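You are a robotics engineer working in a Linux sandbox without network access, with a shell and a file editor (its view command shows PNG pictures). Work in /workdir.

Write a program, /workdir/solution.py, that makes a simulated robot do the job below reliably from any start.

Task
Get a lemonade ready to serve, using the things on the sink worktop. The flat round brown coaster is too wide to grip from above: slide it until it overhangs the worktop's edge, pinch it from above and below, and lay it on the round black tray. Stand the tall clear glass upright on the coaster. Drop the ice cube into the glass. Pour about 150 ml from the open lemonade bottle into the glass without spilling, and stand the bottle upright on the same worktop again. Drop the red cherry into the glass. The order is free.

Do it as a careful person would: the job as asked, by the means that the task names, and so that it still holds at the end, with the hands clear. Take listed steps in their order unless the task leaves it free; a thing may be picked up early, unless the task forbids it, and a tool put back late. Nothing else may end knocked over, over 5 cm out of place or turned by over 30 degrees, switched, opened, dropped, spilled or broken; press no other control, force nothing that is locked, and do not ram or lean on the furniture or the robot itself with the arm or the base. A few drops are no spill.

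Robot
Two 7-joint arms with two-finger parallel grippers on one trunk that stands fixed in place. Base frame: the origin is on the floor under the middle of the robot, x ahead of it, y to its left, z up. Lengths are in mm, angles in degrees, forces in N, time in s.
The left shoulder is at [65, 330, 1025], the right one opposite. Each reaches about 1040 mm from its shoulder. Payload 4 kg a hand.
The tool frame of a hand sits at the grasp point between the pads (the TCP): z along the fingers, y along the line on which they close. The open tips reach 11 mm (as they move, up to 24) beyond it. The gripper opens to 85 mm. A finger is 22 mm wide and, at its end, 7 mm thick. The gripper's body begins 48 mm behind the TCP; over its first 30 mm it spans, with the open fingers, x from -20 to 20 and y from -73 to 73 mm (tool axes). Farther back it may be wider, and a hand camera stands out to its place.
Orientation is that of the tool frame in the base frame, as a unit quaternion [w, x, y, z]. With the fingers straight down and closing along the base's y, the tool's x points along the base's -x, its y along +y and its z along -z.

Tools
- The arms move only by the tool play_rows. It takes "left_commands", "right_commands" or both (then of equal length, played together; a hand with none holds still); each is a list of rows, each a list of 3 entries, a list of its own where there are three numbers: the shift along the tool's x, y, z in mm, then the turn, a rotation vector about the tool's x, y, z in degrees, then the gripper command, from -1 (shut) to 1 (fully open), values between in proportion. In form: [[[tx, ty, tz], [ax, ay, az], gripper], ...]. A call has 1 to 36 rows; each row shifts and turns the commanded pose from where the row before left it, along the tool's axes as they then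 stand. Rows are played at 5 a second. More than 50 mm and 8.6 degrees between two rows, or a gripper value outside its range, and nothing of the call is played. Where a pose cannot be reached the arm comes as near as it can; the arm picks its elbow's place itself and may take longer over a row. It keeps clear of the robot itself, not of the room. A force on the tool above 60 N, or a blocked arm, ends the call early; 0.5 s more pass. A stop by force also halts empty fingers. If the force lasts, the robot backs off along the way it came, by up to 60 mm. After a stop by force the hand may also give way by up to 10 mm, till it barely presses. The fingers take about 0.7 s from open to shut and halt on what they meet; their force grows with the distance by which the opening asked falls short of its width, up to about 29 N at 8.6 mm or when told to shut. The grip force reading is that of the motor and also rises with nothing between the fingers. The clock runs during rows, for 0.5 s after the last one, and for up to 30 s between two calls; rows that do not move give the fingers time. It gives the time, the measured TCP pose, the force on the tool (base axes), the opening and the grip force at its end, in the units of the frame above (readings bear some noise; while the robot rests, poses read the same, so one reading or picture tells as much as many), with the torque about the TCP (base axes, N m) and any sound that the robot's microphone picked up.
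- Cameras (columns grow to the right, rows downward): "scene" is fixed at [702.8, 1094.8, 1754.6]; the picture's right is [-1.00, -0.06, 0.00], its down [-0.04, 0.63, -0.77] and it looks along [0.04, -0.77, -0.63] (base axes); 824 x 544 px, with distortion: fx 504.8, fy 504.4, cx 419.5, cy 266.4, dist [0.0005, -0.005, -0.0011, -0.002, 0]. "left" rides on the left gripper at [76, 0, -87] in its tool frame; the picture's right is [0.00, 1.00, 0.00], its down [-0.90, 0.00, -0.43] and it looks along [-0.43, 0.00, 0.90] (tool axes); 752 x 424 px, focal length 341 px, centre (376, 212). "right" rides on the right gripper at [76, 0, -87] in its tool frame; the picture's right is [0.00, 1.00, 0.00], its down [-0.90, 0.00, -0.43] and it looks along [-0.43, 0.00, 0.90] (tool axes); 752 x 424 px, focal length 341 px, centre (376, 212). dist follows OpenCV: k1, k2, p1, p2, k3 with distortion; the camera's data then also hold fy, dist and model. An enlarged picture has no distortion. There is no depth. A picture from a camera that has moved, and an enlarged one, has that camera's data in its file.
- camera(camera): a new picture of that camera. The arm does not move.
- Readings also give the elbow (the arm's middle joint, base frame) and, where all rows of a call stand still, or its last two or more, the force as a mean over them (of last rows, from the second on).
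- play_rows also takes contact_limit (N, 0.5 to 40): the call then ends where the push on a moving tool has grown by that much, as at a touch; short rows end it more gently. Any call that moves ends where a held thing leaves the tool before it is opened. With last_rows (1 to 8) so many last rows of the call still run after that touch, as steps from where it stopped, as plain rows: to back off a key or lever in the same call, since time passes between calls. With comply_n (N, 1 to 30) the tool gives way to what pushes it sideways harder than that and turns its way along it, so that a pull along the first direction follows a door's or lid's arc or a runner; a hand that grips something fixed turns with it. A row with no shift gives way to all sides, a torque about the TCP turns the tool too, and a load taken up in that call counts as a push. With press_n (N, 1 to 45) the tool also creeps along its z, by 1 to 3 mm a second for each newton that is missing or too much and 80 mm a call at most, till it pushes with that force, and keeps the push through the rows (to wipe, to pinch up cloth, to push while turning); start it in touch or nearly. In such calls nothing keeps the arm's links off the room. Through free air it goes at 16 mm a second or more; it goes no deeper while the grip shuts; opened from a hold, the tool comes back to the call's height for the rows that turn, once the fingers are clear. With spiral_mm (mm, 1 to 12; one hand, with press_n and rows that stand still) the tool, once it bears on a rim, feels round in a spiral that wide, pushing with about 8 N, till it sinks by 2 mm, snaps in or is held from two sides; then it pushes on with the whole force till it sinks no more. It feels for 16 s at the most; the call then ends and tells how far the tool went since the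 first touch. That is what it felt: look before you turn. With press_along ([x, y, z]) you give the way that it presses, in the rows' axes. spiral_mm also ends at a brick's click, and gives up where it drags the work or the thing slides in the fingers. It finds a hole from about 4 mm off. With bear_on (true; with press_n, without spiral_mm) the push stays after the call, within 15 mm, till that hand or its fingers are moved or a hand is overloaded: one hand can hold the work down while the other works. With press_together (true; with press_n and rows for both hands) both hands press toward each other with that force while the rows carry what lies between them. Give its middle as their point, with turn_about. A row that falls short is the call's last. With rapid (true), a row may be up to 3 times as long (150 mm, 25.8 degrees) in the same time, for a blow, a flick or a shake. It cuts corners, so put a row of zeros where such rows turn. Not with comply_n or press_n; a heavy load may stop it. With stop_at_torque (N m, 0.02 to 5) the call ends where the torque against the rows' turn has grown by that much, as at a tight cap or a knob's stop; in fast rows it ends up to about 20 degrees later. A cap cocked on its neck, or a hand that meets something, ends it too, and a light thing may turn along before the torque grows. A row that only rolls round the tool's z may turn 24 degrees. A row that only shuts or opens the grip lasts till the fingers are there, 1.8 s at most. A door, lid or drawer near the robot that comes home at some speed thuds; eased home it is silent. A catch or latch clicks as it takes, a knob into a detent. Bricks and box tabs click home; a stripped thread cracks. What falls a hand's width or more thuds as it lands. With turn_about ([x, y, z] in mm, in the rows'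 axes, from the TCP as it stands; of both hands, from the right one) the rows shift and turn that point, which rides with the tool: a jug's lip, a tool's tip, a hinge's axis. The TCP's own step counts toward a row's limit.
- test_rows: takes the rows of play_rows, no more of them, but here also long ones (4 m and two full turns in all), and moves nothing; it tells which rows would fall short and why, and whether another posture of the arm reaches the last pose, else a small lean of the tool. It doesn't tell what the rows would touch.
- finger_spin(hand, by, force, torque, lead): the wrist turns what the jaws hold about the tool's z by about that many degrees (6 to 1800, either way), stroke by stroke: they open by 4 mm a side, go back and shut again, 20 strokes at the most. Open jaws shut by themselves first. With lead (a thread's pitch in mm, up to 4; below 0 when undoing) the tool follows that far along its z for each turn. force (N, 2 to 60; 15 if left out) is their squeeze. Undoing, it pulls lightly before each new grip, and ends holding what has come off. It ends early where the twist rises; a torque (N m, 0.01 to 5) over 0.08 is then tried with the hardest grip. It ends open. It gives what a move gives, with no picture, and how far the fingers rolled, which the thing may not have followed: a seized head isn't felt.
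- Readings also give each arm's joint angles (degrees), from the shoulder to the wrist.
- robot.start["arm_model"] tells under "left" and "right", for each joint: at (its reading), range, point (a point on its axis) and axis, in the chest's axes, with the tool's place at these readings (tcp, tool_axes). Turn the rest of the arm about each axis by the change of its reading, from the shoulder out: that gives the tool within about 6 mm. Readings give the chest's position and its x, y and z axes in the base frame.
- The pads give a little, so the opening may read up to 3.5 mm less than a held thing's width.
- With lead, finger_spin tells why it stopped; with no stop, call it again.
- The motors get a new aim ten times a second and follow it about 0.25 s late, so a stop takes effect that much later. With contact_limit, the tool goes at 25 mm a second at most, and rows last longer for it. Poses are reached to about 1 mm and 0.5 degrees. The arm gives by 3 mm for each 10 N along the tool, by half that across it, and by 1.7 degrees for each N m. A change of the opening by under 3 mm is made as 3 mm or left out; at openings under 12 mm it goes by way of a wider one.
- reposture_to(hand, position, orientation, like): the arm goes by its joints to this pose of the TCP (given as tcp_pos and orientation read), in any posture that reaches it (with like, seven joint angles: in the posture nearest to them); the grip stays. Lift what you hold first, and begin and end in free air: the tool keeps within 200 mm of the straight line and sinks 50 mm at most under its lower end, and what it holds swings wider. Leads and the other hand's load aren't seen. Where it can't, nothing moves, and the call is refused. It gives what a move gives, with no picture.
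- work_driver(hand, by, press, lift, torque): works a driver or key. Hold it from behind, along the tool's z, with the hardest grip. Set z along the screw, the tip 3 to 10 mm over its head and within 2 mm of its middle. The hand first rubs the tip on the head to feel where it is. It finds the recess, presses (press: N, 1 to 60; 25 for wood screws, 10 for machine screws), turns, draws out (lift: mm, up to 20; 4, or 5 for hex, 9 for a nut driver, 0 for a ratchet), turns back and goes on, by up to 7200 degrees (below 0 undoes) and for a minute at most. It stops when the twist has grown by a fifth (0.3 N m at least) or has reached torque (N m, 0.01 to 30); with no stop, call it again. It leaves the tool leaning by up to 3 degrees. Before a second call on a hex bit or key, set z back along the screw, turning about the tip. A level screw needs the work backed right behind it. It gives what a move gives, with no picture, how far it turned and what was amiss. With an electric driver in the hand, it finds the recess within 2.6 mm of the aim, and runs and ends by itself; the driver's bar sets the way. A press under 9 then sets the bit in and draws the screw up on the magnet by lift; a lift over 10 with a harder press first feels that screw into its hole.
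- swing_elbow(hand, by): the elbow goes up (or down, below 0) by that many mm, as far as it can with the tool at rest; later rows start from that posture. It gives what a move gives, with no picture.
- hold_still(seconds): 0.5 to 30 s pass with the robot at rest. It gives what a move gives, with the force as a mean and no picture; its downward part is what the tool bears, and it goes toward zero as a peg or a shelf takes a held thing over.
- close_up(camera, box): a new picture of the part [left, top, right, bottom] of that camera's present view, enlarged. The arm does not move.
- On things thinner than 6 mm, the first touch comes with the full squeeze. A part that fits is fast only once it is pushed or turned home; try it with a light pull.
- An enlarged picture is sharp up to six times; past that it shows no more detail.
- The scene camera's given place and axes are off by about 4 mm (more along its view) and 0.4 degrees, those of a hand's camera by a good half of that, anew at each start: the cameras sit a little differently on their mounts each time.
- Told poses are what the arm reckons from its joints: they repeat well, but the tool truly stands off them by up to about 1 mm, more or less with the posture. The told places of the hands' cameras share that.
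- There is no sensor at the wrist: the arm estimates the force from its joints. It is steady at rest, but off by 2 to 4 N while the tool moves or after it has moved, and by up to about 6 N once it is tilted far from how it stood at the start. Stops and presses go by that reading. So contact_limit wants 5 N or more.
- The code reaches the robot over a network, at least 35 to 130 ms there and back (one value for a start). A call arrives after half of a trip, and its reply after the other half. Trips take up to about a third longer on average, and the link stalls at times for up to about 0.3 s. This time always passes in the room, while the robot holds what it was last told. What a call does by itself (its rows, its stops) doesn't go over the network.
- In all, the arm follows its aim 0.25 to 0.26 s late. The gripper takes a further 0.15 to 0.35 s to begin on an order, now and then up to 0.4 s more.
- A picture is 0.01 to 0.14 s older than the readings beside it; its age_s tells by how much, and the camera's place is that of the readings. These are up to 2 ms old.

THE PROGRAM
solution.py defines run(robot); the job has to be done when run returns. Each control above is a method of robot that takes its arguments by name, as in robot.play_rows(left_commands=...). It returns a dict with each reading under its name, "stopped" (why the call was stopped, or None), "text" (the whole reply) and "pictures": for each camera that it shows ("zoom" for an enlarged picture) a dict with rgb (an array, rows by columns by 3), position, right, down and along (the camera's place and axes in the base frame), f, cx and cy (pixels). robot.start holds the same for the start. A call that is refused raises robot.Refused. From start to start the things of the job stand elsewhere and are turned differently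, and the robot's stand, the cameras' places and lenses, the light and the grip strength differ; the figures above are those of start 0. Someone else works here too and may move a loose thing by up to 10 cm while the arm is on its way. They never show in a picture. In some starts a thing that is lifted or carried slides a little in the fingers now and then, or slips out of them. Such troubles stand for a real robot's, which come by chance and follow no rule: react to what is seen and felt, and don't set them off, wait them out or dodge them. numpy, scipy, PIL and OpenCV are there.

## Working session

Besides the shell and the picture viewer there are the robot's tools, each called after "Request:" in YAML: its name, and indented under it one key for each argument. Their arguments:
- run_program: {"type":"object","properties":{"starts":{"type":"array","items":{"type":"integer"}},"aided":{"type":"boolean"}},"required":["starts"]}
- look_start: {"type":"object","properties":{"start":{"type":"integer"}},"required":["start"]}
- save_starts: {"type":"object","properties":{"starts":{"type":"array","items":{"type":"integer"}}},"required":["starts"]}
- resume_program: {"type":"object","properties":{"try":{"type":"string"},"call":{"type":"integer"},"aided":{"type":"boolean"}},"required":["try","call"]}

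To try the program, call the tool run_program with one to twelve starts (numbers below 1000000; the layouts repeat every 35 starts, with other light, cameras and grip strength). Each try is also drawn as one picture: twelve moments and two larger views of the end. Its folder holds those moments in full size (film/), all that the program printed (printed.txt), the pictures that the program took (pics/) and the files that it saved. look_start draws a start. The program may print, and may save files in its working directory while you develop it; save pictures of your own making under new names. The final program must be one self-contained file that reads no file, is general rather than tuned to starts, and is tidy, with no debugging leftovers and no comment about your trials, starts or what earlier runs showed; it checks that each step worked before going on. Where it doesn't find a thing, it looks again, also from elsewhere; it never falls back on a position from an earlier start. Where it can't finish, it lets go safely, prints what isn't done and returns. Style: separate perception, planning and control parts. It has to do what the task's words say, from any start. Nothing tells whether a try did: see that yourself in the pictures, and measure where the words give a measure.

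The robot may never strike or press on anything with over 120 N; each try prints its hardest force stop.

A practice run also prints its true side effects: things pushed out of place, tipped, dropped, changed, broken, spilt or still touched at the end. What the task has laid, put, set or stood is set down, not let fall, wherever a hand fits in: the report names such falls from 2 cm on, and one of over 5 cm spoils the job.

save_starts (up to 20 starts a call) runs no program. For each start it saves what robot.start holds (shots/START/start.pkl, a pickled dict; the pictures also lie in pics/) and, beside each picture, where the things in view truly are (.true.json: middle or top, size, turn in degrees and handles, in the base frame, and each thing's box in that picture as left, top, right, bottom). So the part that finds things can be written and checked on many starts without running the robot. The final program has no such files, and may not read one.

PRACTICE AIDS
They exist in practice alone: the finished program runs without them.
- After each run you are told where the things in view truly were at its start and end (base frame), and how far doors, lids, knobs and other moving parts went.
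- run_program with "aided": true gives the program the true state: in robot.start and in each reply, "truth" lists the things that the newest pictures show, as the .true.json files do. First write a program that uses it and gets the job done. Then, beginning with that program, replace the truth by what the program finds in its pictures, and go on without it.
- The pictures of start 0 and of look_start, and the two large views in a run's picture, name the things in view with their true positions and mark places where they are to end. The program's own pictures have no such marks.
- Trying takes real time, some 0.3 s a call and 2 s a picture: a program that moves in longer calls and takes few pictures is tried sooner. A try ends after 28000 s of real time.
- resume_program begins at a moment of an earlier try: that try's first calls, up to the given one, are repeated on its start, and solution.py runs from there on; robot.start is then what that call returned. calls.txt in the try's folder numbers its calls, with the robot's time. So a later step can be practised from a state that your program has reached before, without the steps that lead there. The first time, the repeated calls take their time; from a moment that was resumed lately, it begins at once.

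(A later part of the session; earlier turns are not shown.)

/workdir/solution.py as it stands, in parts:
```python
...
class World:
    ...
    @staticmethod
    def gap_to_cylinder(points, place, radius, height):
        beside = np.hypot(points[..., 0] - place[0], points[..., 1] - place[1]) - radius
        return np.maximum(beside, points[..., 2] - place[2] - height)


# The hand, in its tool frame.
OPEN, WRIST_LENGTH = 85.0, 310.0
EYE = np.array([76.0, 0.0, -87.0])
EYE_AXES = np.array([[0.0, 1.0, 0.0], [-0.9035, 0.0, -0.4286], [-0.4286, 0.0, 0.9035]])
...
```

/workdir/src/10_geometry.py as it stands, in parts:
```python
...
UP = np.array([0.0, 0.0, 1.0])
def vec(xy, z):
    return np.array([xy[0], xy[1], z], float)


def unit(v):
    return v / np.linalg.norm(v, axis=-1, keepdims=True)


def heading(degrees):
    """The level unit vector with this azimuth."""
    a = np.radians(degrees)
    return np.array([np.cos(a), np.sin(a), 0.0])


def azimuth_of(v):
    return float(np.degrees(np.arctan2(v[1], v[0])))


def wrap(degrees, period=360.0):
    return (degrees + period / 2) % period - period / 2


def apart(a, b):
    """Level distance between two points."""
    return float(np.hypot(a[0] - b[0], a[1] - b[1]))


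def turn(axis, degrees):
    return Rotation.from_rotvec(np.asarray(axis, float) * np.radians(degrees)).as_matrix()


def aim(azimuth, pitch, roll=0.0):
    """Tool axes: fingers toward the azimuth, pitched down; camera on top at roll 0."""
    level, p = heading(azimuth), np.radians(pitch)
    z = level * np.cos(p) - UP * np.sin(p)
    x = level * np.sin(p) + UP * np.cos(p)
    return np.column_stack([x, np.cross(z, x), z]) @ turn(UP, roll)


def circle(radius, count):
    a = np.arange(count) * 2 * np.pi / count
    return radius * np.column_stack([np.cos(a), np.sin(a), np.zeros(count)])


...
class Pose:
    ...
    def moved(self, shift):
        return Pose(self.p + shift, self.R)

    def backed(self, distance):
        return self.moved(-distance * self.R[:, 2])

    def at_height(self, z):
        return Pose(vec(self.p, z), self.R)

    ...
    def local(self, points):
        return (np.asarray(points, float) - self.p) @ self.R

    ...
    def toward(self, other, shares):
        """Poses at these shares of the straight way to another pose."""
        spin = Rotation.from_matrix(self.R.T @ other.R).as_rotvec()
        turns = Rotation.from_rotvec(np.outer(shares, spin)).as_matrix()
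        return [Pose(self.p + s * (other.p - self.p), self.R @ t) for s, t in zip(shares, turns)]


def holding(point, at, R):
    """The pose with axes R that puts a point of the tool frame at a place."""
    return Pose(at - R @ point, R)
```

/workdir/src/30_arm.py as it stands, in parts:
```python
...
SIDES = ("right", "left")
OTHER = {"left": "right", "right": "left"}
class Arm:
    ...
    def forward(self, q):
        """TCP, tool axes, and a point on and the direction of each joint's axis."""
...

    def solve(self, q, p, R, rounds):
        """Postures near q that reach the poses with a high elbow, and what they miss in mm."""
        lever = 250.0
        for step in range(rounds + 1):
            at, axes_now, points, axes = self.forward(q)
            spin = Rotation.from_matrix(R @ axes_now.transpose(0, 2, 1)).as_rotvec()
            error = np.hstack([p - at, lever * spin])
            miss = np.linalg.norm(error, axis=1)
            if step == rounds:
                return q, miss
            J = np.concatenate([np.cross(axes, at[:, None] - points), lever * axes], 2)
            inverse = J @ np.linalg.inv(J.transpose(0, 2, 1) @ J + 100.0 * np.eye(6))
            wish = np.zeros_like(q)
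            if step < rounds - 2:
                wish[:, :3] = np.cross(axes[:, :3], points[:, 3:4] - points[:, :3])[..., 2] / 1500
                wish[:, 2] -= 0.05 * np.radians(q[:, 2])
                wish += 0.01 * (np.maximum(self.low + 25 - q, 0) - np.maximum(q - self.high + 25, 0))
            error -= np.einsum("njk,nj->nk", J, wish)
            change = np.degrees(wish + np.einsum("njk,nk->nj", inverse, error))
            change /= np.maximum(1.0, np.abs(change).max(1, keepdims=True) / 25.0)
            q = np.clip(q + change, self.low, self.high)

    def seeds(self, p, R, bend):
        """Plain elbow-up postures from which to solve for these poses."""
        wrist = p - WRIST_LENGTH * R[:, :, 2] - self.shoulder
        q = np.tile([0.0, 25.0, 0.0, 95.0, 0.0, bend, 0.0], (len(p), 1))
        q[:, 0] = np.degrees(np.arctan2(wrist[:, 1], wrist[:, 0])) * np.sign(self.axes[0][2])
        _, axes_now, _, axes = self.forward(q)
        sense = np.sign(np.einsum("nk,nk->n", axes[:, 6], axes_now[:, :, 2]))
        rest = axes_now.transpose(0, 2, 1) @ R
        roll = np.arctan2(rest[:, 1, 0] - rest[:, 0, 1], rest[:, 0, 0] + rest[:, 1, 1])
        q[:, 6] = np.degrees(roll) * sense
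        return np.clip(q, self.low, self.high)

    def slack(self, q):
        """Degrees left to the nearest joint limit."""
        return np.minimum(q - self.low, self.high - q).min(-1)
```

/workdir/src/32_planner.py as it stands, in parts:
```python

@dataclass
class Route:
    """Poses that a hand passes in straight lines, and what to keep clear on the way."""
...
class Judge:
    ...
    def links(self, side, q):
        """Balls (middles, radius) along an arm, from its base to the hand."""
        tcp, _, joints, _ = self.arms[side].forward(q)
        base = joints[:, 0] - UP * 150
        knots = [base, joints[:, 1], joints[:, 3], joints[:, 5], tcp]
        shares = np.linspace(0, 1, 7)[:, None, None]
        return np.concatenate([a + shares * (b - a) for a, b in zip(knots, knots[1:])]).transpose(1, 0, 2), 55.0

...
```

```bash
cd /workdir
cat > src/00_head.py <<'EOF'
"""Get a lemonade ready to serve: coaster on the tray, glass on the coaster, ice, cherry, 150 ml.

The file has four parts. Geometry and the model of the room come first. Perception finds the
things in pictures. Planning chooses a hand and its poses, and moves nothing. Control drives the
robot, and the job at the end puts the steps together and checks each of them.
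"""
import itertools
from dataclasses import dataclass, field, replace
from functools import cached_property

import cv2
import numpy as np
from scipy import ndimage
from scipy.spatial import cKDTree
from scipy.spatial.transform import Rotation
EOF
cat > src/15_world.py <<'EOF'


# ======================================================================
# The room and the hand
# ======================================================================

SHAPES = {  # upright cylinders that enclose a thing: radius, height
    "tray": [(TRAY_RADIUS, TRAY_FLOOR)],
    "coaster": [(COASTER_RADIUS, COASTER_THICKNESS)],
    "glass": [(GLASS_RADIUS, GLASS_HEIGHT)],
    "bottle": [(BOTTLE_RADIUS, 165.0), (24.0, 195.0), (17.0, BOTTLE_HEIGHT)],
    "ice": [(17.0, ICE_HEIGHT)],
    "cherry": [(CHERRY_RADIUS + 1, 2 * CHERRY_RADIUS)],
    "cap": [(16.0, 16.0)],
}
BOTTLE_PROFILE = [(30, 0), (32, 10), (32, 45), (32, 80), (32, 120), (31, 145), (27, 165), (21, 185),
                  (16, 205), (16, 214), (MOUTH_RADIUS, BOTTLE_HEIGHT)]


def body_points(name):
    """Points on the surface of an upright thing, from the middle of its foot."""
    radius, height = SHAPES[name][0]
    profile = [(radius, z) for z in np.linspace(0, height, 2 + int(height // 50))]
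    return np.vstack([circle(r, 16) + UP * z for r, z in (BOTTLE_PROFILE if name == "bottle" else profile)])


@dataclass
class Worktop:
    """The worktop: a point on its front edge, the azimuth into it, and its free ends along the edge."""
    origin: np.ndarray
    azimuth: float
    right_end: float = -620.0
    left_end: float = 620.0

    @property
    def height(self):
        return self.origin[2]

    def at(self, inward, leftward, above=0.0):
        return self.origin + inward * heading(self.azimuth) + leftward * heading(self.azimuth + 90) + above * UP

    def coordinates(self, points):
        offset = points - self.origin
        return offset @ heading(self.azimuth), offset @ heading(self.azimuth + 90)

    def margin(self, points):
        """How far points lie inside the worktop's outline."""
        inward, leftward = self.coordinates(points)
        return np.minimum(np.minimum(inward, WORKTOP_DEPTH - inward),
                          np.minimum(leftward - self.right_end, self.left_end - leftward))


@dataclass
class World:
    """What is known of the room."""
    worktop: Worktop
    places: dict                                   # name -> middle of the thing's foot
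    clutter: list = field(default_factory=list)    # (place, radius, height) of what else stands there
    ice_yaw: float = 0.0

    def with_place(self, name, place):
        """The same room with one thing elsewhere, or without it."""
        places = {**self.places, name: place}
        return replace(self, places={key: value for key, value in places.items() if value is not None})

    def rests_on(self, name, base, within):
        return name in self.places and base in self.places and apart(self.places[name], self.places[base]) < within

    def set_down(self, name, points):
        """The points at the height at which this thing would stand there."""
        points = np.array(points, float)
        points[..., 2] = self.worktop.height
        for base, reach, rise in (("tray", TRAY_RADIUS - 10, TRAY_FLOOR),
                                  ("coaster", COASTER_RADIUS - 5, COASTER_THICKNESS),
                                  ("glass", GLASS_RADIUS - 5, GLASS_FLOOR)):
            if base == name:
                break
            if base in self.places:
                over = np.linalg.norm((points - self.places[base])[..., :2], axis=-1) < reach
                points[..., 2] = np.where(over, self.places[base][2] + rise, points[..., 2])
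        return points

    def gap_to_room(self, points):
        """Distance of points from the worktop, the wall behind it and the tray's floor."""
        inward, _ = self.worktop.coordinates(points)
        gap = np.minimum(np.maximum(-inward, points[..., 2] - self.worktop.height), WORKTOP_DEPTH - 20 - inward)
        return np.minimum(gap, gap_to_cylinder(points, self.places["tray"], *SHAPES["tray"][0]))

    def gap_to_things(self, points, ignore=()):
        """Distance of points from the tray's rim and from the things that are not ignored."""
        tray = self.places["tray"]
        across = np.abs(np.linalg.norm((points - tray)[..., :2], axis=-1) - (TRAY_RADIUS - 7)) - 7
        gap = np.maximum(across, points[..., 2] - tray[2] - TRAY_RIM)
        cylinders = [(place, *shape) for name, place in self.places.items()
                     if name != "tray" and name not in ignore for shape in SHAPES[name]]
        for cylinder in cylinders + self.clutter:
            gap = np.minimum(gap, gap_to_cylinder(points, *cylinder))
        return gap


# The hand, in its tool frame.
OPEN, WRIST_LENGTH = 85.0, 310.0
EYE = np.array([76.0, 0.0, -87.0])
PAD_POINTS = 16


def fingertip(opening):
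    """How far the fingers reach beyond the TCP: they swing forward as they shut."""
    return float(np.sqrt(57.5 ** 2 - (opening / 2 - 5.7) ** 2) - 33.0)


def corners(xs, ys, zs):
    return np.array(list(itertools.product(xs, ys, zs)), float)


def finger_parts(opening, side):
    """Corners of a finger's pad, of its back and of its linkage."""
    half, tip = opening / 2, fingertip(opening)
    parts = (corners((-11, 11), (half, half + 7), (tip, tip - 20)),
             corners((-14, 14), (half + 14,), (tip - 22,)),
             corners((-14, 14), (half + 31,), (tip - 45,)),
             corners((-18, 18), (62 + 0.2 * half,), (-64 - 0.55 * half,)))
    return [part * [1, side, 1] for part in parts]


def hand_points(opening):
    """Points on the surface of hand and wrist; the pads come first."""
    left, right = finger_parts(opening, 1), finger_parts(opening, -1)
    rings = [circle(radius, 12) + UP * z for radius, z in
             ((39, -85), (39, -120), (43, -155), (43, -190), (43, -225), (47, -260), (58, -WRIST_LENGTH))]
    fittings = [corners((-20, 0, 20), (-20, 0, 20), (-58,)), corners((64, 94), (-15, 15), (-76, -108)),
                corners((-62,), (-16, 16), (-72, -110)), corners((60, 85), (-45, 0, 45), (-140, -165))]
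    return np.vstack([left[0], right[0], *left[1:], *right[1:], *rings, *fittings])


@dataclass
class Hold:
    """A thing in the fingers."""
    name: str
    foot: np.ndarray      # middle of its foot, in the tool frame
    upright: np.ndarray   # the tool's axes when it was taken

    @classmethod
    def of(cls, name, place, pose):
        return cls(name, pose.local(place), pose.R)

    def point(self, offset):
        """In the tool frame: the point of the thing that lay at this offset from its foot."""
        return self.foot + offset @ self.upright

    @cached_property
    def points(self):
        return self.point(body_points(self.name))

    @property
    def azimuth(self):
        """Where the hand pointed when it took the thing."""
        return azimuth_of(self.upright[:, 2])

    def level(self, azimuth):
        """Tool axes that keep the thing upright while the hand points toward this azimuth."""
        return turn(UP, azimuth - self.azimuth) @ self.upright
EOF
cat > src/05_things.py <<'EOF'

# Sizes of the things, in mm.
WORKTOP_HEIGHT, WORKTOP_DEPTH = 910.0, 610.0
TRAY_RADIUS, TRAY_RIM, TRAY_FLOOR = 175.0, 24.0, 4.0
COASTER_RADIUS, COASTER_THICKNESS = 50.0, 6.0
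GLASS_RADIUS, GLASS_HEIGHT, GLASS_FLOOR = 32.0, 150.0, 14.0
BOTTLE_RADIUS, BOTTLE_HEIGHT, MOUTH_RADIUS = 33.0, 229.0, 12.5
ICE_SIDE, ICE_HEIGHT = 26.0, 24.0
CHERRY_RADIUS = 10.0
EOF
python3 - <<'EOF'
s=open('/workdir/src/10_geometry.py').read()
s=s.replace('''@dataclass
class Pose:''','''def gap_to_cylinder(points, place, radius, height):
    """Distance of points from an upright cylinder; below zero inside it."""
    beside = np.hypot(points[..., 0] - place[0], points[..., 1] - place[1]) - radius
    return np.maximum(beside, points[..., 2] - place[2] - height)


@dataclass
class Pose:''')
s+='''

def sweep(poses, step, angle):
    """The straight ways between the poses, cut into steps no longer and no wider than these."""
    passed = poses[:1]
    for a, b in zip(poses, poses[1:]):
        distance, degrees = a.gap(b)
        count = 1 + int(max(distance / step, degrees / angle))
        passed += a.toward(b, np.arange(1, count + 1) / count)
    return passed
'''
open('/workdir/src/10_geometry.py','w').write(s)
EOF
cat > src/32_judge.py <<'EOF'


@dataclass
class Leg:
    """Poses that a hand passes in straight lines, and what it must keep clear on the way."""
    poses: list
    cost: float = 0.0
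    opening: float = OPEN
    ignore: tuple = ()       # things that the hand or its load is meant to touch
    carries: Hold = None
    takes: Hold = None       # what the hand holds after this leg
    detail: object = None


@dataclass
class Plan:
    """Legs for one hand, one after the other, with the joint angles at their poses."""
    side: str
    poses: tuple = ()
    postures: tuple = ()
    hold: Hold = None
    legs: tuple = ()
    cost: float = 0.0


class Judge:
    """Tells which legs an arm can follow without touching anything, and ranks them."""

    MARGIN, LINK_RADIUS = 6.0, 55.0

    def __init__(self, arms, world, bystanders):
        """bystanders: for each arm, the postures in which it stands while the other one moves."""
        self.arms, self.world = arms, world
        self.bystander = {side: cKDTree(arms[OTHER[side]].links(np.array(bystanders[OTHER[side]])).reshape(-1, 3))
                          for side in SIDES}

    def gap_to_other_arm(self, side, points):
        return self.bystander[side].query(points, distance_upper_bound=250.0)[0] - self.LINK_RADIUS - 25.0

    def hand_gap(self, side, poses, leg):
        """The least room that hand and load have between these poses; below zero the way is blocked."""
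        shape, ignore = hand_points(leg.opening), leg.ignore
        keep = np.where(np.arange(len(shape)) < PAD_POINTS, -1.0, 4.0)
        if leg.carries:
            shape, ignore = np.vstack([shape, leg.carries.points]), ignore + (leg.carries.name,)
            keep = np.r_[keep, np.full(len(leg.carries.points), -8.0)]
        points = np.array([pose.place(shape) for pose in sweep(poses, 20.0, 5.0)])
        if (self.world.gap_to_room(points) < keep).any():
            return -1.0
        gap = self.world.gap_to_things(points, ignore).min() - self.MARGIN
        if gap < 0:
            return gap
        column = gap_to_cylinder(points, self.arms[side].shoulder, 65.0, 70.0)
        return min(gap, column.min(), self.gap_to_other_arm(side, points[::2, ::2]).min())

    def arm_gap(self, side, q):
        """The room that elbow and forearm have in these postures."""
        forearm = self.arms[side].links(q)[:, 13:21]
        lowest = forearm - UP * self.LINK_RADIUS / 2
        gap = np.minimum(self.world.gap_to_things(lowest), self.world.gap_to_room(lowest))
        return np.minimum(gap, self.gap_to_other_arm(side, forearm)).min(1) - self.LINK_RADIUS

    def follow(self, side, ways, q):
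        """Tracks ways of equal length from the postures q; gives the postures and a cost for each way."""
        arm, postures = self.arms[side], []
        reached = np.ones(len(ways), bool)
        slack, bend, gap = np.full((3, len(ways)), 99.0)
        for k in range(1, len(ways[0])):
            ends = [way[k - 1:k + 1] for way in ways]
            count = 1 + int(max(max(distance / 70, angle / 14) for distance, angle in (a.gap(b) for a, b in ends)))
            steps = [a.toward(b, np.arange(1, count + 1) / count) for a, b in ends]
            for i in range(count):
                last = i == count - 1
                q, miss = arm.solve(q, [way[i] for way in steps], 10 if last else 5)
                reached &= miss < (2.0 if last else 8.0)
                slack, bend = np.minimum(slack, arm.slack(q)), np.minimum(bend, q[:, 3])
                gap = np.minimum(gap, self.arm_gap(side, q))
            postures.append(q)
        cost = (np.maximum(0, 15 - slack) / 6 + np.maximum(0, 35 - bend) / 10 + np.maximum(0, 25 - gap) / 15
                + np.maximum(0, np.abs(q[:, 4]) - 120) / 50)
        return np.stack(postures, 1), np.where(reached & (gap > 0) & (slack > 1.0), cost, np.inf)

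    def extend(self, plans, stage):
        """The plans, each with every leg of this stage that can follow it; best first."""
        groups = {}
        for plan in plans:
            for leg in stage(plan):
                way = list(plan.poses[-1:] or leg.poses[:1]) + leg.poses
                gap = self.hand_gap(plan.side, way, leg)
                if gap >= 0:
                    cost = plan.cost + leg.cost + max(0.0, 25 - gap) / 12
                    groups.setdefault((plan.side, len(way), bool(plan.poses)), []).append((plan, leg, way, cost))
        longer = []
        for (side, _, begun), group in groups.items():
            if begun:
                q = np.array([plan.postures[-1] for plan, *_ in group])
            else:
                q = self.arms[side].postures_for([way[0] for _, _, way, _ in group])
                group = group * (len(q) // len(group))
            postures, costs = self.follow(side, [way for _, _, way, _ in group], q)
            for (plan, leg, _, cost), angles, more in zip(group, postures, costs):
                if np.isfinite(more):
                    longer.append(Plan(side, plan.poses + tuple(leg.poses), plan.postures + tuple(angles),
                                       leg.takes or plan.hold, plan.legs + (leg,), cost + more))
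        return sorted(longer, key=lambda plan: plan.cost)

    def search(self, starts, *stages):
        """Plans that lead from the starts through one leg of each stage; best first."""
        first = self.extend(starts, stages[0])
        for begin, end in ((0, 8), (8, 24), (24, 80)):
            plans = first[begin:end] if stages[1:] else first
            for stage in stages[1:]:
                plans = self.extend(plans[:end], stage)
            if plans:
                return plans
        return []

    def swing_is_clear(self, side, start, goal):
        """Whether the hand stays clear while the joints turn evenly from one posture to another."""
        p, R, _, _ = self.arms[side].forward(start + np.linspace(0, 1, 20)[:, None] * (goal - start))
        points = p[:, None] + hand_points(OPEN) @ R.transpose(0, 2, 1)
        return min(self.world.gap_to_room(points).min(), self.world.gap_to_things(points).min()) > 20
EOF
rm src/32_planner.py
python3 - <<'EOF'
s=open('/workdir/src/30_arm.py').read()
s=s.replace('''    def solve(self, q, p, R, rounds):
        """Postures near q that reach the poses with a high elbow, and what they miss in mm."""
        lever = 250.0
''','''    def links(self, q):
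        """Points along the arm, from its base to the TCP."""
        tcp, _, joints, _ = self.forward(q)
        knots = [joints[:, 0] - UP * 150, joints[:, 1], joints[:, 3], joints[:, 5], tcp]
        shares = np.linspace(0, 1, 7)[:, None, None]
        return np.concatenate([a + shares * (b - a) for a, b in zip(knots, knots[1:])]).transpose(1, 0, 2)

    def solve(self, q, poses, rounds):
        """Postures near q that reach the poses with a high elbow, and what they miss in mm."""
        p, R, lever = np.array([pose.p for pose in poses]), np.array([pose.R for pose in poses]), 250.0
''')
a=s.index('    def seeds(');b=s.index('    def slack(')
s=s[:a]+'''    def postures_for(self, poses):
        """Elbow-up postures for the poses: all with the wrist bent down, then all with it bent up."""
        poses = poses * 2
        R = np.array([pose.R for pose in poses])
        wrist = np.array([pose.backed(WRIST_LENGTH).p for pose in poses]) - self.shoulder
        q = np.tile([0.0, 25.0, 0.0, 95.0, 0.0, 50.0, 0.0], (len(poses), 1))
        q[:, 0] = np.degrees(np.arctan2(wrist[:, 1], wrist[:, 0])) * np.sign(self.axes[0][2])
        q[len(poses) // 2:, 5] *= -1
        _, axes_now, _, axes = self.forward(q)
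        rest = axes_now.transpose(0, 2, 1) @ R
        roll = np.arctan2(rest[:, 1, 0] - rest[:, 0, 1], rest[:, 0, 0] + rest[:, 1, 1])
        q[:, 6] = np.degrees(roll) * np.sign(np.einsum("nk,nk->n", axes[:, 6], axes_now[:, :, 2]))
        return self.solve(np.clip(q, self.low, self.high), poses, 25)[0]

'''+s[b:]
open('/workdir/src/30_arm.py','w').write(s)
EOF
cat > src/34_moves.py <<'EOF'


def sighting(target, R, below, distance):
    """The pose with axes R whose camera has the target at this distance, so many degrees under the fingers' line."""
    ray = np.array([-np.sin(np.radians(below)), 0.0, np.cos(np.radians(below))])
    return holding(EYE + distance * ray, target, R)


def lowest_corner(opening, pitch):
    """In the tool frame: the middle of the fingertips' lower edge, for a hand that is pitched down."""
    return np.array([-11.0 if pitch < 90 else 0.0, 0.0, fingertip(opening)])


@dataclass
class Tilt:
    """Poses of the hand that tip the bottle about its lip over the glass."""
    hold: Hold
    glass: np.ndarray
    azimuth: float     # where the hand points
    sense: float       # +1 tips the bottle's mouth to the hand's right

    ANGLES = (0, 30, 45, 60, 75, 90, 110)
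    SHORT = (100, 40, 10, 8, 8, 8, 8)          # of the lip, before the middle of the glass
    ABOVE = (125, 95, 66, 36, 24, 20, 20)      # of the lip, over the rim

    @property
    def flow(self):
        return heading(self.azimuth - 90 * self.sense)

    def lip(self, angle):
        short, above = np.interp(angle, self.ANGLES, self.SHORT), np.interp(angle, self.ANGLES, self.ABOVE)
        return self.glass - self.flow * short + UP * (GLASS_HEIGHT + above)

    def pose(self, angle):
        lip = UP * BOTTLE_HEIGHT + heading(self.hold.azimuth - 90 * self.sense) * (MOUTH_RADIUS - 2)
        R = turn(heading(self.azimuth), self.sense * angle) @ self.hold.level(self.azimuth)
        return holding(self.hold.point(lip), self.lip(angle), R)

    def poses(self, begin, end):
        between = [angle for angle in self.ANGLES if min(begin, end) < angle < max(begin, end)]
        return [self.pose(angle) for angle in sorted(between, reverse=end < begin) + [end]]


class Moves:
    """The ways in which each thing can be handled. A stage yields the legs that might follow a plan."""

    OBLIQUE_VIEWS = ((40, 12), (50, 4), (90, 38), (82, 44))   # pitch and sight line: steel glares from above
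    FORK_OPENING, PINCH_OPENING, LAY_OPENING = 55.0, 50.0, 26.0
    RESTS_INSIDE = 15.0    # of the coaster's middle, behind the worktop's edge
    LIFT = 55.0

    def __init__(self, arms, world):
        self.arms, self.world = arms, world

    def azimuths(self, side, place, widest, step):
        """Directions in which a hand may point at a place, with their turn from the arm's own."""
        outward = azimuth_of(place - self.arms[side].shoulder)
        return [(outward + swing, abs(swing)) for swing in np.arange(-widest, widest + 1, step)]

    def reach_cost(self, side, place):
        return apart(place, self.arms[side].shoulder) / 400

    # ---- a free hand ----

    def station(self, plan):
        """Out of the other arm's way."""
        outward = 55.0 if plan.side == "left" else -55.0
        yield Leg([Pose(self.arms[plan.side].shoulder + heading(outward) * 370 + UP * 245, aim(outward, 75))])

    def views(self, target, azimuth, elevation, distance):
        """Poses from which the camera sees a target, as nearly as they may in this direction."""
        def stage(plan):
            for swing, nearer, below in itertools.product(range(-45, 46, 15), (1.0, 0.85, 1.2), (14, 2)):
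                pose = sighting(target, aim(azimuth + swing, elevation - below), below, distance * nearer)
                yield Leg([pose], abs(swing) / 15 + abs(1 - nearer) * 6 + (below < 10) * 0.5
                          + self.reach_cost(plan.side, target))
        return stage

    @staticmethod
    def transits(goal, opening):
        """Ways to a pose: straight, or up, across and down."""
        def stage(plan):
            now = plan.poses[-1]
            yield Leg([goal], opening=opening)
            for height in (1130.0, 1210.0, 1290.0):
                over = [pose.at_height(max(height, pose.p[2])) for pose in (now, goal)]
                yield Leg(over + [goal], height / 2000, opening)
                yield Leg([over[0], Pose(over[1].p, now.R), over[1], goal], 0.2 + height / 2000, opening)
        return stage

    def heights(self, pose):
        """Poses in free air near this one, at which the arm can change its posture."""
        def stage(plan):
            inward = unit(vec(self.arms[plan.side].shoulder - pose.p, 0.0))
            for pull, height in itertools.product((0, 80, 160, 240, -80), (1270.0, 1210.0)):
                high = pose.moved(inward * pull).at_height(max(height, pose.p[2]))
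                deep = max(0.0, self.world.worktop.coordinates(high.p)[0] - 150)
                yield Leg([high], abs(pull) / 200 + deep / 100 + (1270 - height) / 60)
        return stage

    # ---- the coaster ----

    def pushes(self, spot):
        """Two fingertips stand behind the coaster like a fork and draw it to a spot."""
        place = self.world.places["coaster"]
        pull = unit(vec(spot - place, 0.0))
        top = self.world.worktop.height

        def stage(plan):
            for pitch in (75, 88, 60, 50):
                R, tip = aim(azimuth_of(-pull), pitch), lowest_corner(self.FORK_OPENING, pitch)
                behind = np.sqrt(COASTER_RADIUS ** 2 - (self.FORK_OPENING / 2) ** 2) + 4.5 / np.tan(np.radians(pitch))
                start = holding(tip, vec(place - pull * (COASTER_RADIUS + 12), top + 1.5), R)
                end = holding(tip, vec(spot - pull * behind, top + 1.5), R)
                look = start.moved(pull * 70 + UP * 90)
                clear = end.moved(-pull * 8)
                cost = abs(pitch - 75) / 30 + self.reach_cost(plan.side, place)
                yield Leg([look, start.moved(UP * 25), start], cost, self.FORK_OPENING, ("coaster",),
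                          takes=Hold.of("coaster", spot, end), detail=[end, clear, clear.moved(UP * 90 + pull * 50)])
        return stage

    def draws(self, plan):
        end, *away = plan.legs[-1].detail
        first = plan.poses[-1].moved(unit(end.p - plan.poses[-1].p) * 18)
        yield Leg([first, end], 0.0, self.FORK_OPENING, carries=plan.hold, detail=away)

    def leaves(self, plan):
        yield Leg(plan.legs[-1].detail, 0.0, self.FORK_OPENING, ("coaster",))

    def pinches(self, plan):
        """A level hand takes the overhang by its faces, with the lower finger clear of the worktop."""
        place, worktop = self.world.places["coaster"], self.world.worktop
        inside = worktop.coordinates(place)[0]
        for slant, roll in itertools.product(range(-50, 51, 10), (90, -90)):
            a = np.radians(slant)
            short = max(24.0, (inside + 5 + 11 * abs(np.sin(a))) / np.cos(a))
            if short < COASTER_RADIUS - 10:
                azimuth = worktop.azimuth + slant
                pinch = holding(UP * fingertip(0), place + UP * COASTER_THICKNESS / 2 - heading(azimuth) * short,
                                aim(azimuth, 0, roll))
                before = pinch.backed(45)
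                yield Leg([before.moved(UP * 120), before, pinch], short / 12 + self.reach_cost(plan.side, place),
                          self.PINCH_OPENING, ("coaster",), takes=Hold.of("coaster", place, pinch))

    def lays(self, plan):
        """The coaster comes down on the tray with its far edge first."""
        hold, now, goal = plan.hold, plan.poses[-1], self.world.places["tray"] + UP * TRAY_FLOOR
        far_edge = hold.point(heading(hold.azimuth) * COASTER_RADIUS)
        for (azimuth, swing), lift in itertools.product(self.azimuths(plan.side, goal, 60, 15), (80, 200)):
            R = turn(heading(azimuth + 90), 35) @ hold.level(azimuth)
            down = holding(far_edge, goal + heading(azimuth) * COASTER_RADIUS + UP * 3, R)
            yield Leg([now.moved(UP * lift), down.moved(UP * (lift - 15)), down], swing / 60 + lift / 400,
                      COASTER_THICKNESS, carries=hold)

    def lowerings(self, plan):
        """The open lower finger takes the coaster's near edge down to the tray and slips out."""
        now = plan.poses[-1]
        ahead = unit(vec(now.R[:, 2], 0.0))
        far_edge = now.place(plan.hold.point(heading(plan.hold.azimuth) * COASTER_RADIUS))
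        under = np.array([0.0, -np.sign(now.R[2, 1]) * (self.LAY_OPENING / 2 + 7), fingertip(self.LAY_OPENING)])
        low = holding(under, vec(far_edge - ahead * 90, self.world.places["tray"][2] + TRAY_FLOOR + 2), now.R)
        out = low.moved(-ahead * 20)
        yield Leg([low, out, out.moved(-ahead * 40 + UP * 110)], 0.0, self.LAY_OPENING, ("coaster",))

    # ---- glass and bottle ----

    def side_grasps(self, name):
        place = self.world.places[name]
        styles, rise = {"glass": (((10, 100), (25, 115), (40, 125)), 0),
                        "bottle": (((0, 100), (12, 100), (20, 100)), 65)}[name]

        def stage(plan):
            for (azimuth, swing), (pitch, height) in itertools.product(self.azimuths(plan.side, place, 75, 15), styles):
                grasp = Pose(place + UP * height, aim(azimuth, pitch))
                poses = [grasp.backed(150).moved(UP * rise), grasp.backed(85).moved(UP * rise), grasp]
                yield Leg(poses, swing / 60 + pitch / 30 + self.reach_cost(plan.side, place),
                          ignore=(name,), takes=Hold.of(name, place, grasp))
        return stage

    def detours(self, side, start, end):
        """Ways between two poses, with a cost for each: straight, or by a point nearer to the robot."""
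        yield [start, end], 0.0
        shoulder = self.arms[side].shoulder
        for share, pull in itertools.product((0.15, 0.5), (100, 190)):
            between = start.toward(end, [share])[0]
            yield [start, between.moved(unit(vec(shoulder - between.p, 0.0)) * pull), end], 0.2 + pull / 400

    def lifted(self, plan):
        """The pose above the plan's last one in which the load's foot is at carrying height or more."""
        now = plan.poses[-1]
        return now.moved(UP * max(0.0, self.world.worktop.height + self.LIFT - now.place(plan.hold.foot)[2]))

    def carries(self, goal):
        """The thing stays upright and is stood at the goal."""
        def stage(plan):
            hold, start = plan.hold, self.lifted(plan)
            for azimuth, swing in self.azimuths(plan.side, goal, 60, 20):
                down = holding(hold.foot, goal, hold.level(azimuth))
                over = holding(hold.foot, vec(goal, self.world.worktop.height + self.LIFT), down.R)
                for way, cost in self.detours(plan.side, start, over):
                    yield Leg(way + [down], cost + swing / 60, 2 * GLASS_RADIUS, ("coaster",), hold)
        return stage

    @staticmethod
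    def releases(plan):
        clear = plan.poses[-1].backed(85)
        rise = 65 if plan.hold.name == "bottle" else 10
        yield Leg([clear, clear.backed(45).moved(UP * rise)], ignore=(plan.hold.name,))

    def pour_starts(self, plan):
        """The bottle is brought beside the glass."""
        glass, start = self.world.places["glass"], self.lifted(plan)
        own_side = 1.0 if plan.side == "left" else -1.0
        for (azimuth, swing), sense in itertools.product(self.azimuths(plan.side, glass, 45, 15), (1.0, -1.0)):
            tilt = Tilt(plan.hold, glass, azimuth, sense)
            for way, cost in self.detours(plan.side, start, tilt.pose(0)):
                yield Leg(way, cost + swing / 60 + (sense != own_side) * 2, 2 * BOTTLE_RADIUS,
                          carries=plan.hold, detail=tilt)

    @staticmethod
    def pours(plan):
        tilt = plan.legs[-1].detail
        yield Leg(tilt.poses(0, tilt.ANGLES[-1]), 0.0, 2 * BOTTLE_RADIUS, carries=plan.hold, detail=tilt)

    def watches(self, tilt):
        """The other hand looks into the glass from the side, across the stream."""
        target = tilt.glass + UP * 75

        def stage(plan):
            for slant, distance in itertools.product(range(20, 161, 10), (290, 340, 400)):
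                azimuth = tilt.azimuth + tilt.sense * slant
                pose = holding(EYE, target - heading(azimuth) * distance + UP * 145, aim(azimuth, 0))
                yield Leg([pose], abs(slant - 50) / 30 + distance / 100)
        return stage

    # ---- ice and cherry ----

    def top_grasps(self, name):
        place, width = self.world.places[name], 2 * CHERRY_RADIUS if name == "cherry" else ICE_SIDE
        middle = place + UP * SHAPES[name][0][1] / 2

        def stage(plan):
            outward = azimuth_of(place - self.arms[plan.side].shoulder)
            azimuths = [(azimuth, swing / 90) for azimuth, swing in self.azimuths(plan.side, place, 120, 20)]
            if name == "ice":
                azimuths = [(self.world.ice_yaw + quarter + off,
                             abs(off) / 12 + abs(wrap(self.world.ice_yaw + quarter + off - outward)) / 90)
                            for quarter in range(0, 360, 90) for off in (0, -12, 12)]
            for (azimuth, cost), (pitch, below) in itertools.product(azimuths, self.OBLIQUE_VIEWS):
                R = aim(azimuth, pitch)
                tip = lowest_corner(width, pitch)
                ahead = max(0.0, 11 * np.cos(np.radians(pitch)) - 4) * (pitch < 60)
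                grasp = holding(tip, place + heading(azimuth) * ahead + UP * 2.5, R)
                poses = [sighting(middle, R, below, 260), sighting(middle, R, below, 190), grasp.backed(45), grasp]
                for opening, tight in ((width + 36, 0.0), (width + 20, 0.7)):
                    yield Leg(poses, cost + tight + abs(pitch - 50) / 80 + self.reach_cost(plan.side, place),
                              opening, (name,), takes=Hold.of(name, place, grasp))
        return stage

    def drops(self, plan):
        """The thing is brought low to the glass, then over its mouth."""
        hold, start, glass = plan.hold, self.lifted(plan), self.world.places["glass"]
        middle = hold.point(UP * SHAPES[hold.name][0][1] / 2)
        taken = np.degrees(np.arcsin(-hold.upright[2, 2]))
        for (azimuth, swing), pitch in itertools.product(self.azimuths(plan.side, glass, 60, 20), (30, 40, 50, 65)):
            over = holding(middle, glass + UP * (GLASS_HEIGHT + 24), aim(azimuth, pitch))
            before = over.moved(-heading(azimuth) * 75 + UP * 15)
            cost = swing / 60 + abs(pitch - taken) / 60
            for way, more in ([start, before], 0.0), ([start, start.at_height(before.p[2] + 80), before], 0.5):
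                yield Leg(way + [over], cost + more, 45.0, carries=hold)

    # ---- free places ----

    def free_places(self, name, near):
        """Places on the worktop where a thing would stand well apart from the others, nearest first."""
        worktop = self.world.worktop
        places = np.array([worktop.at(inward, leftward) for inward in range(80, 420, 40)
                           for leftward in range(-600, 600, 40)])
        room = np.minimum(self.world.gap_to_things(places, (name,)), worktop.margin(places) + 30)
        room = np.minimum(room, gap_to_cylinder(places, self.world.places["tray"], TRAY_RADIUS, TRAY_RIM) + 30)
        return sorted(places[room > 100], key=lambda place: apart(place, near))
EOF
```

```text
(no output)
```

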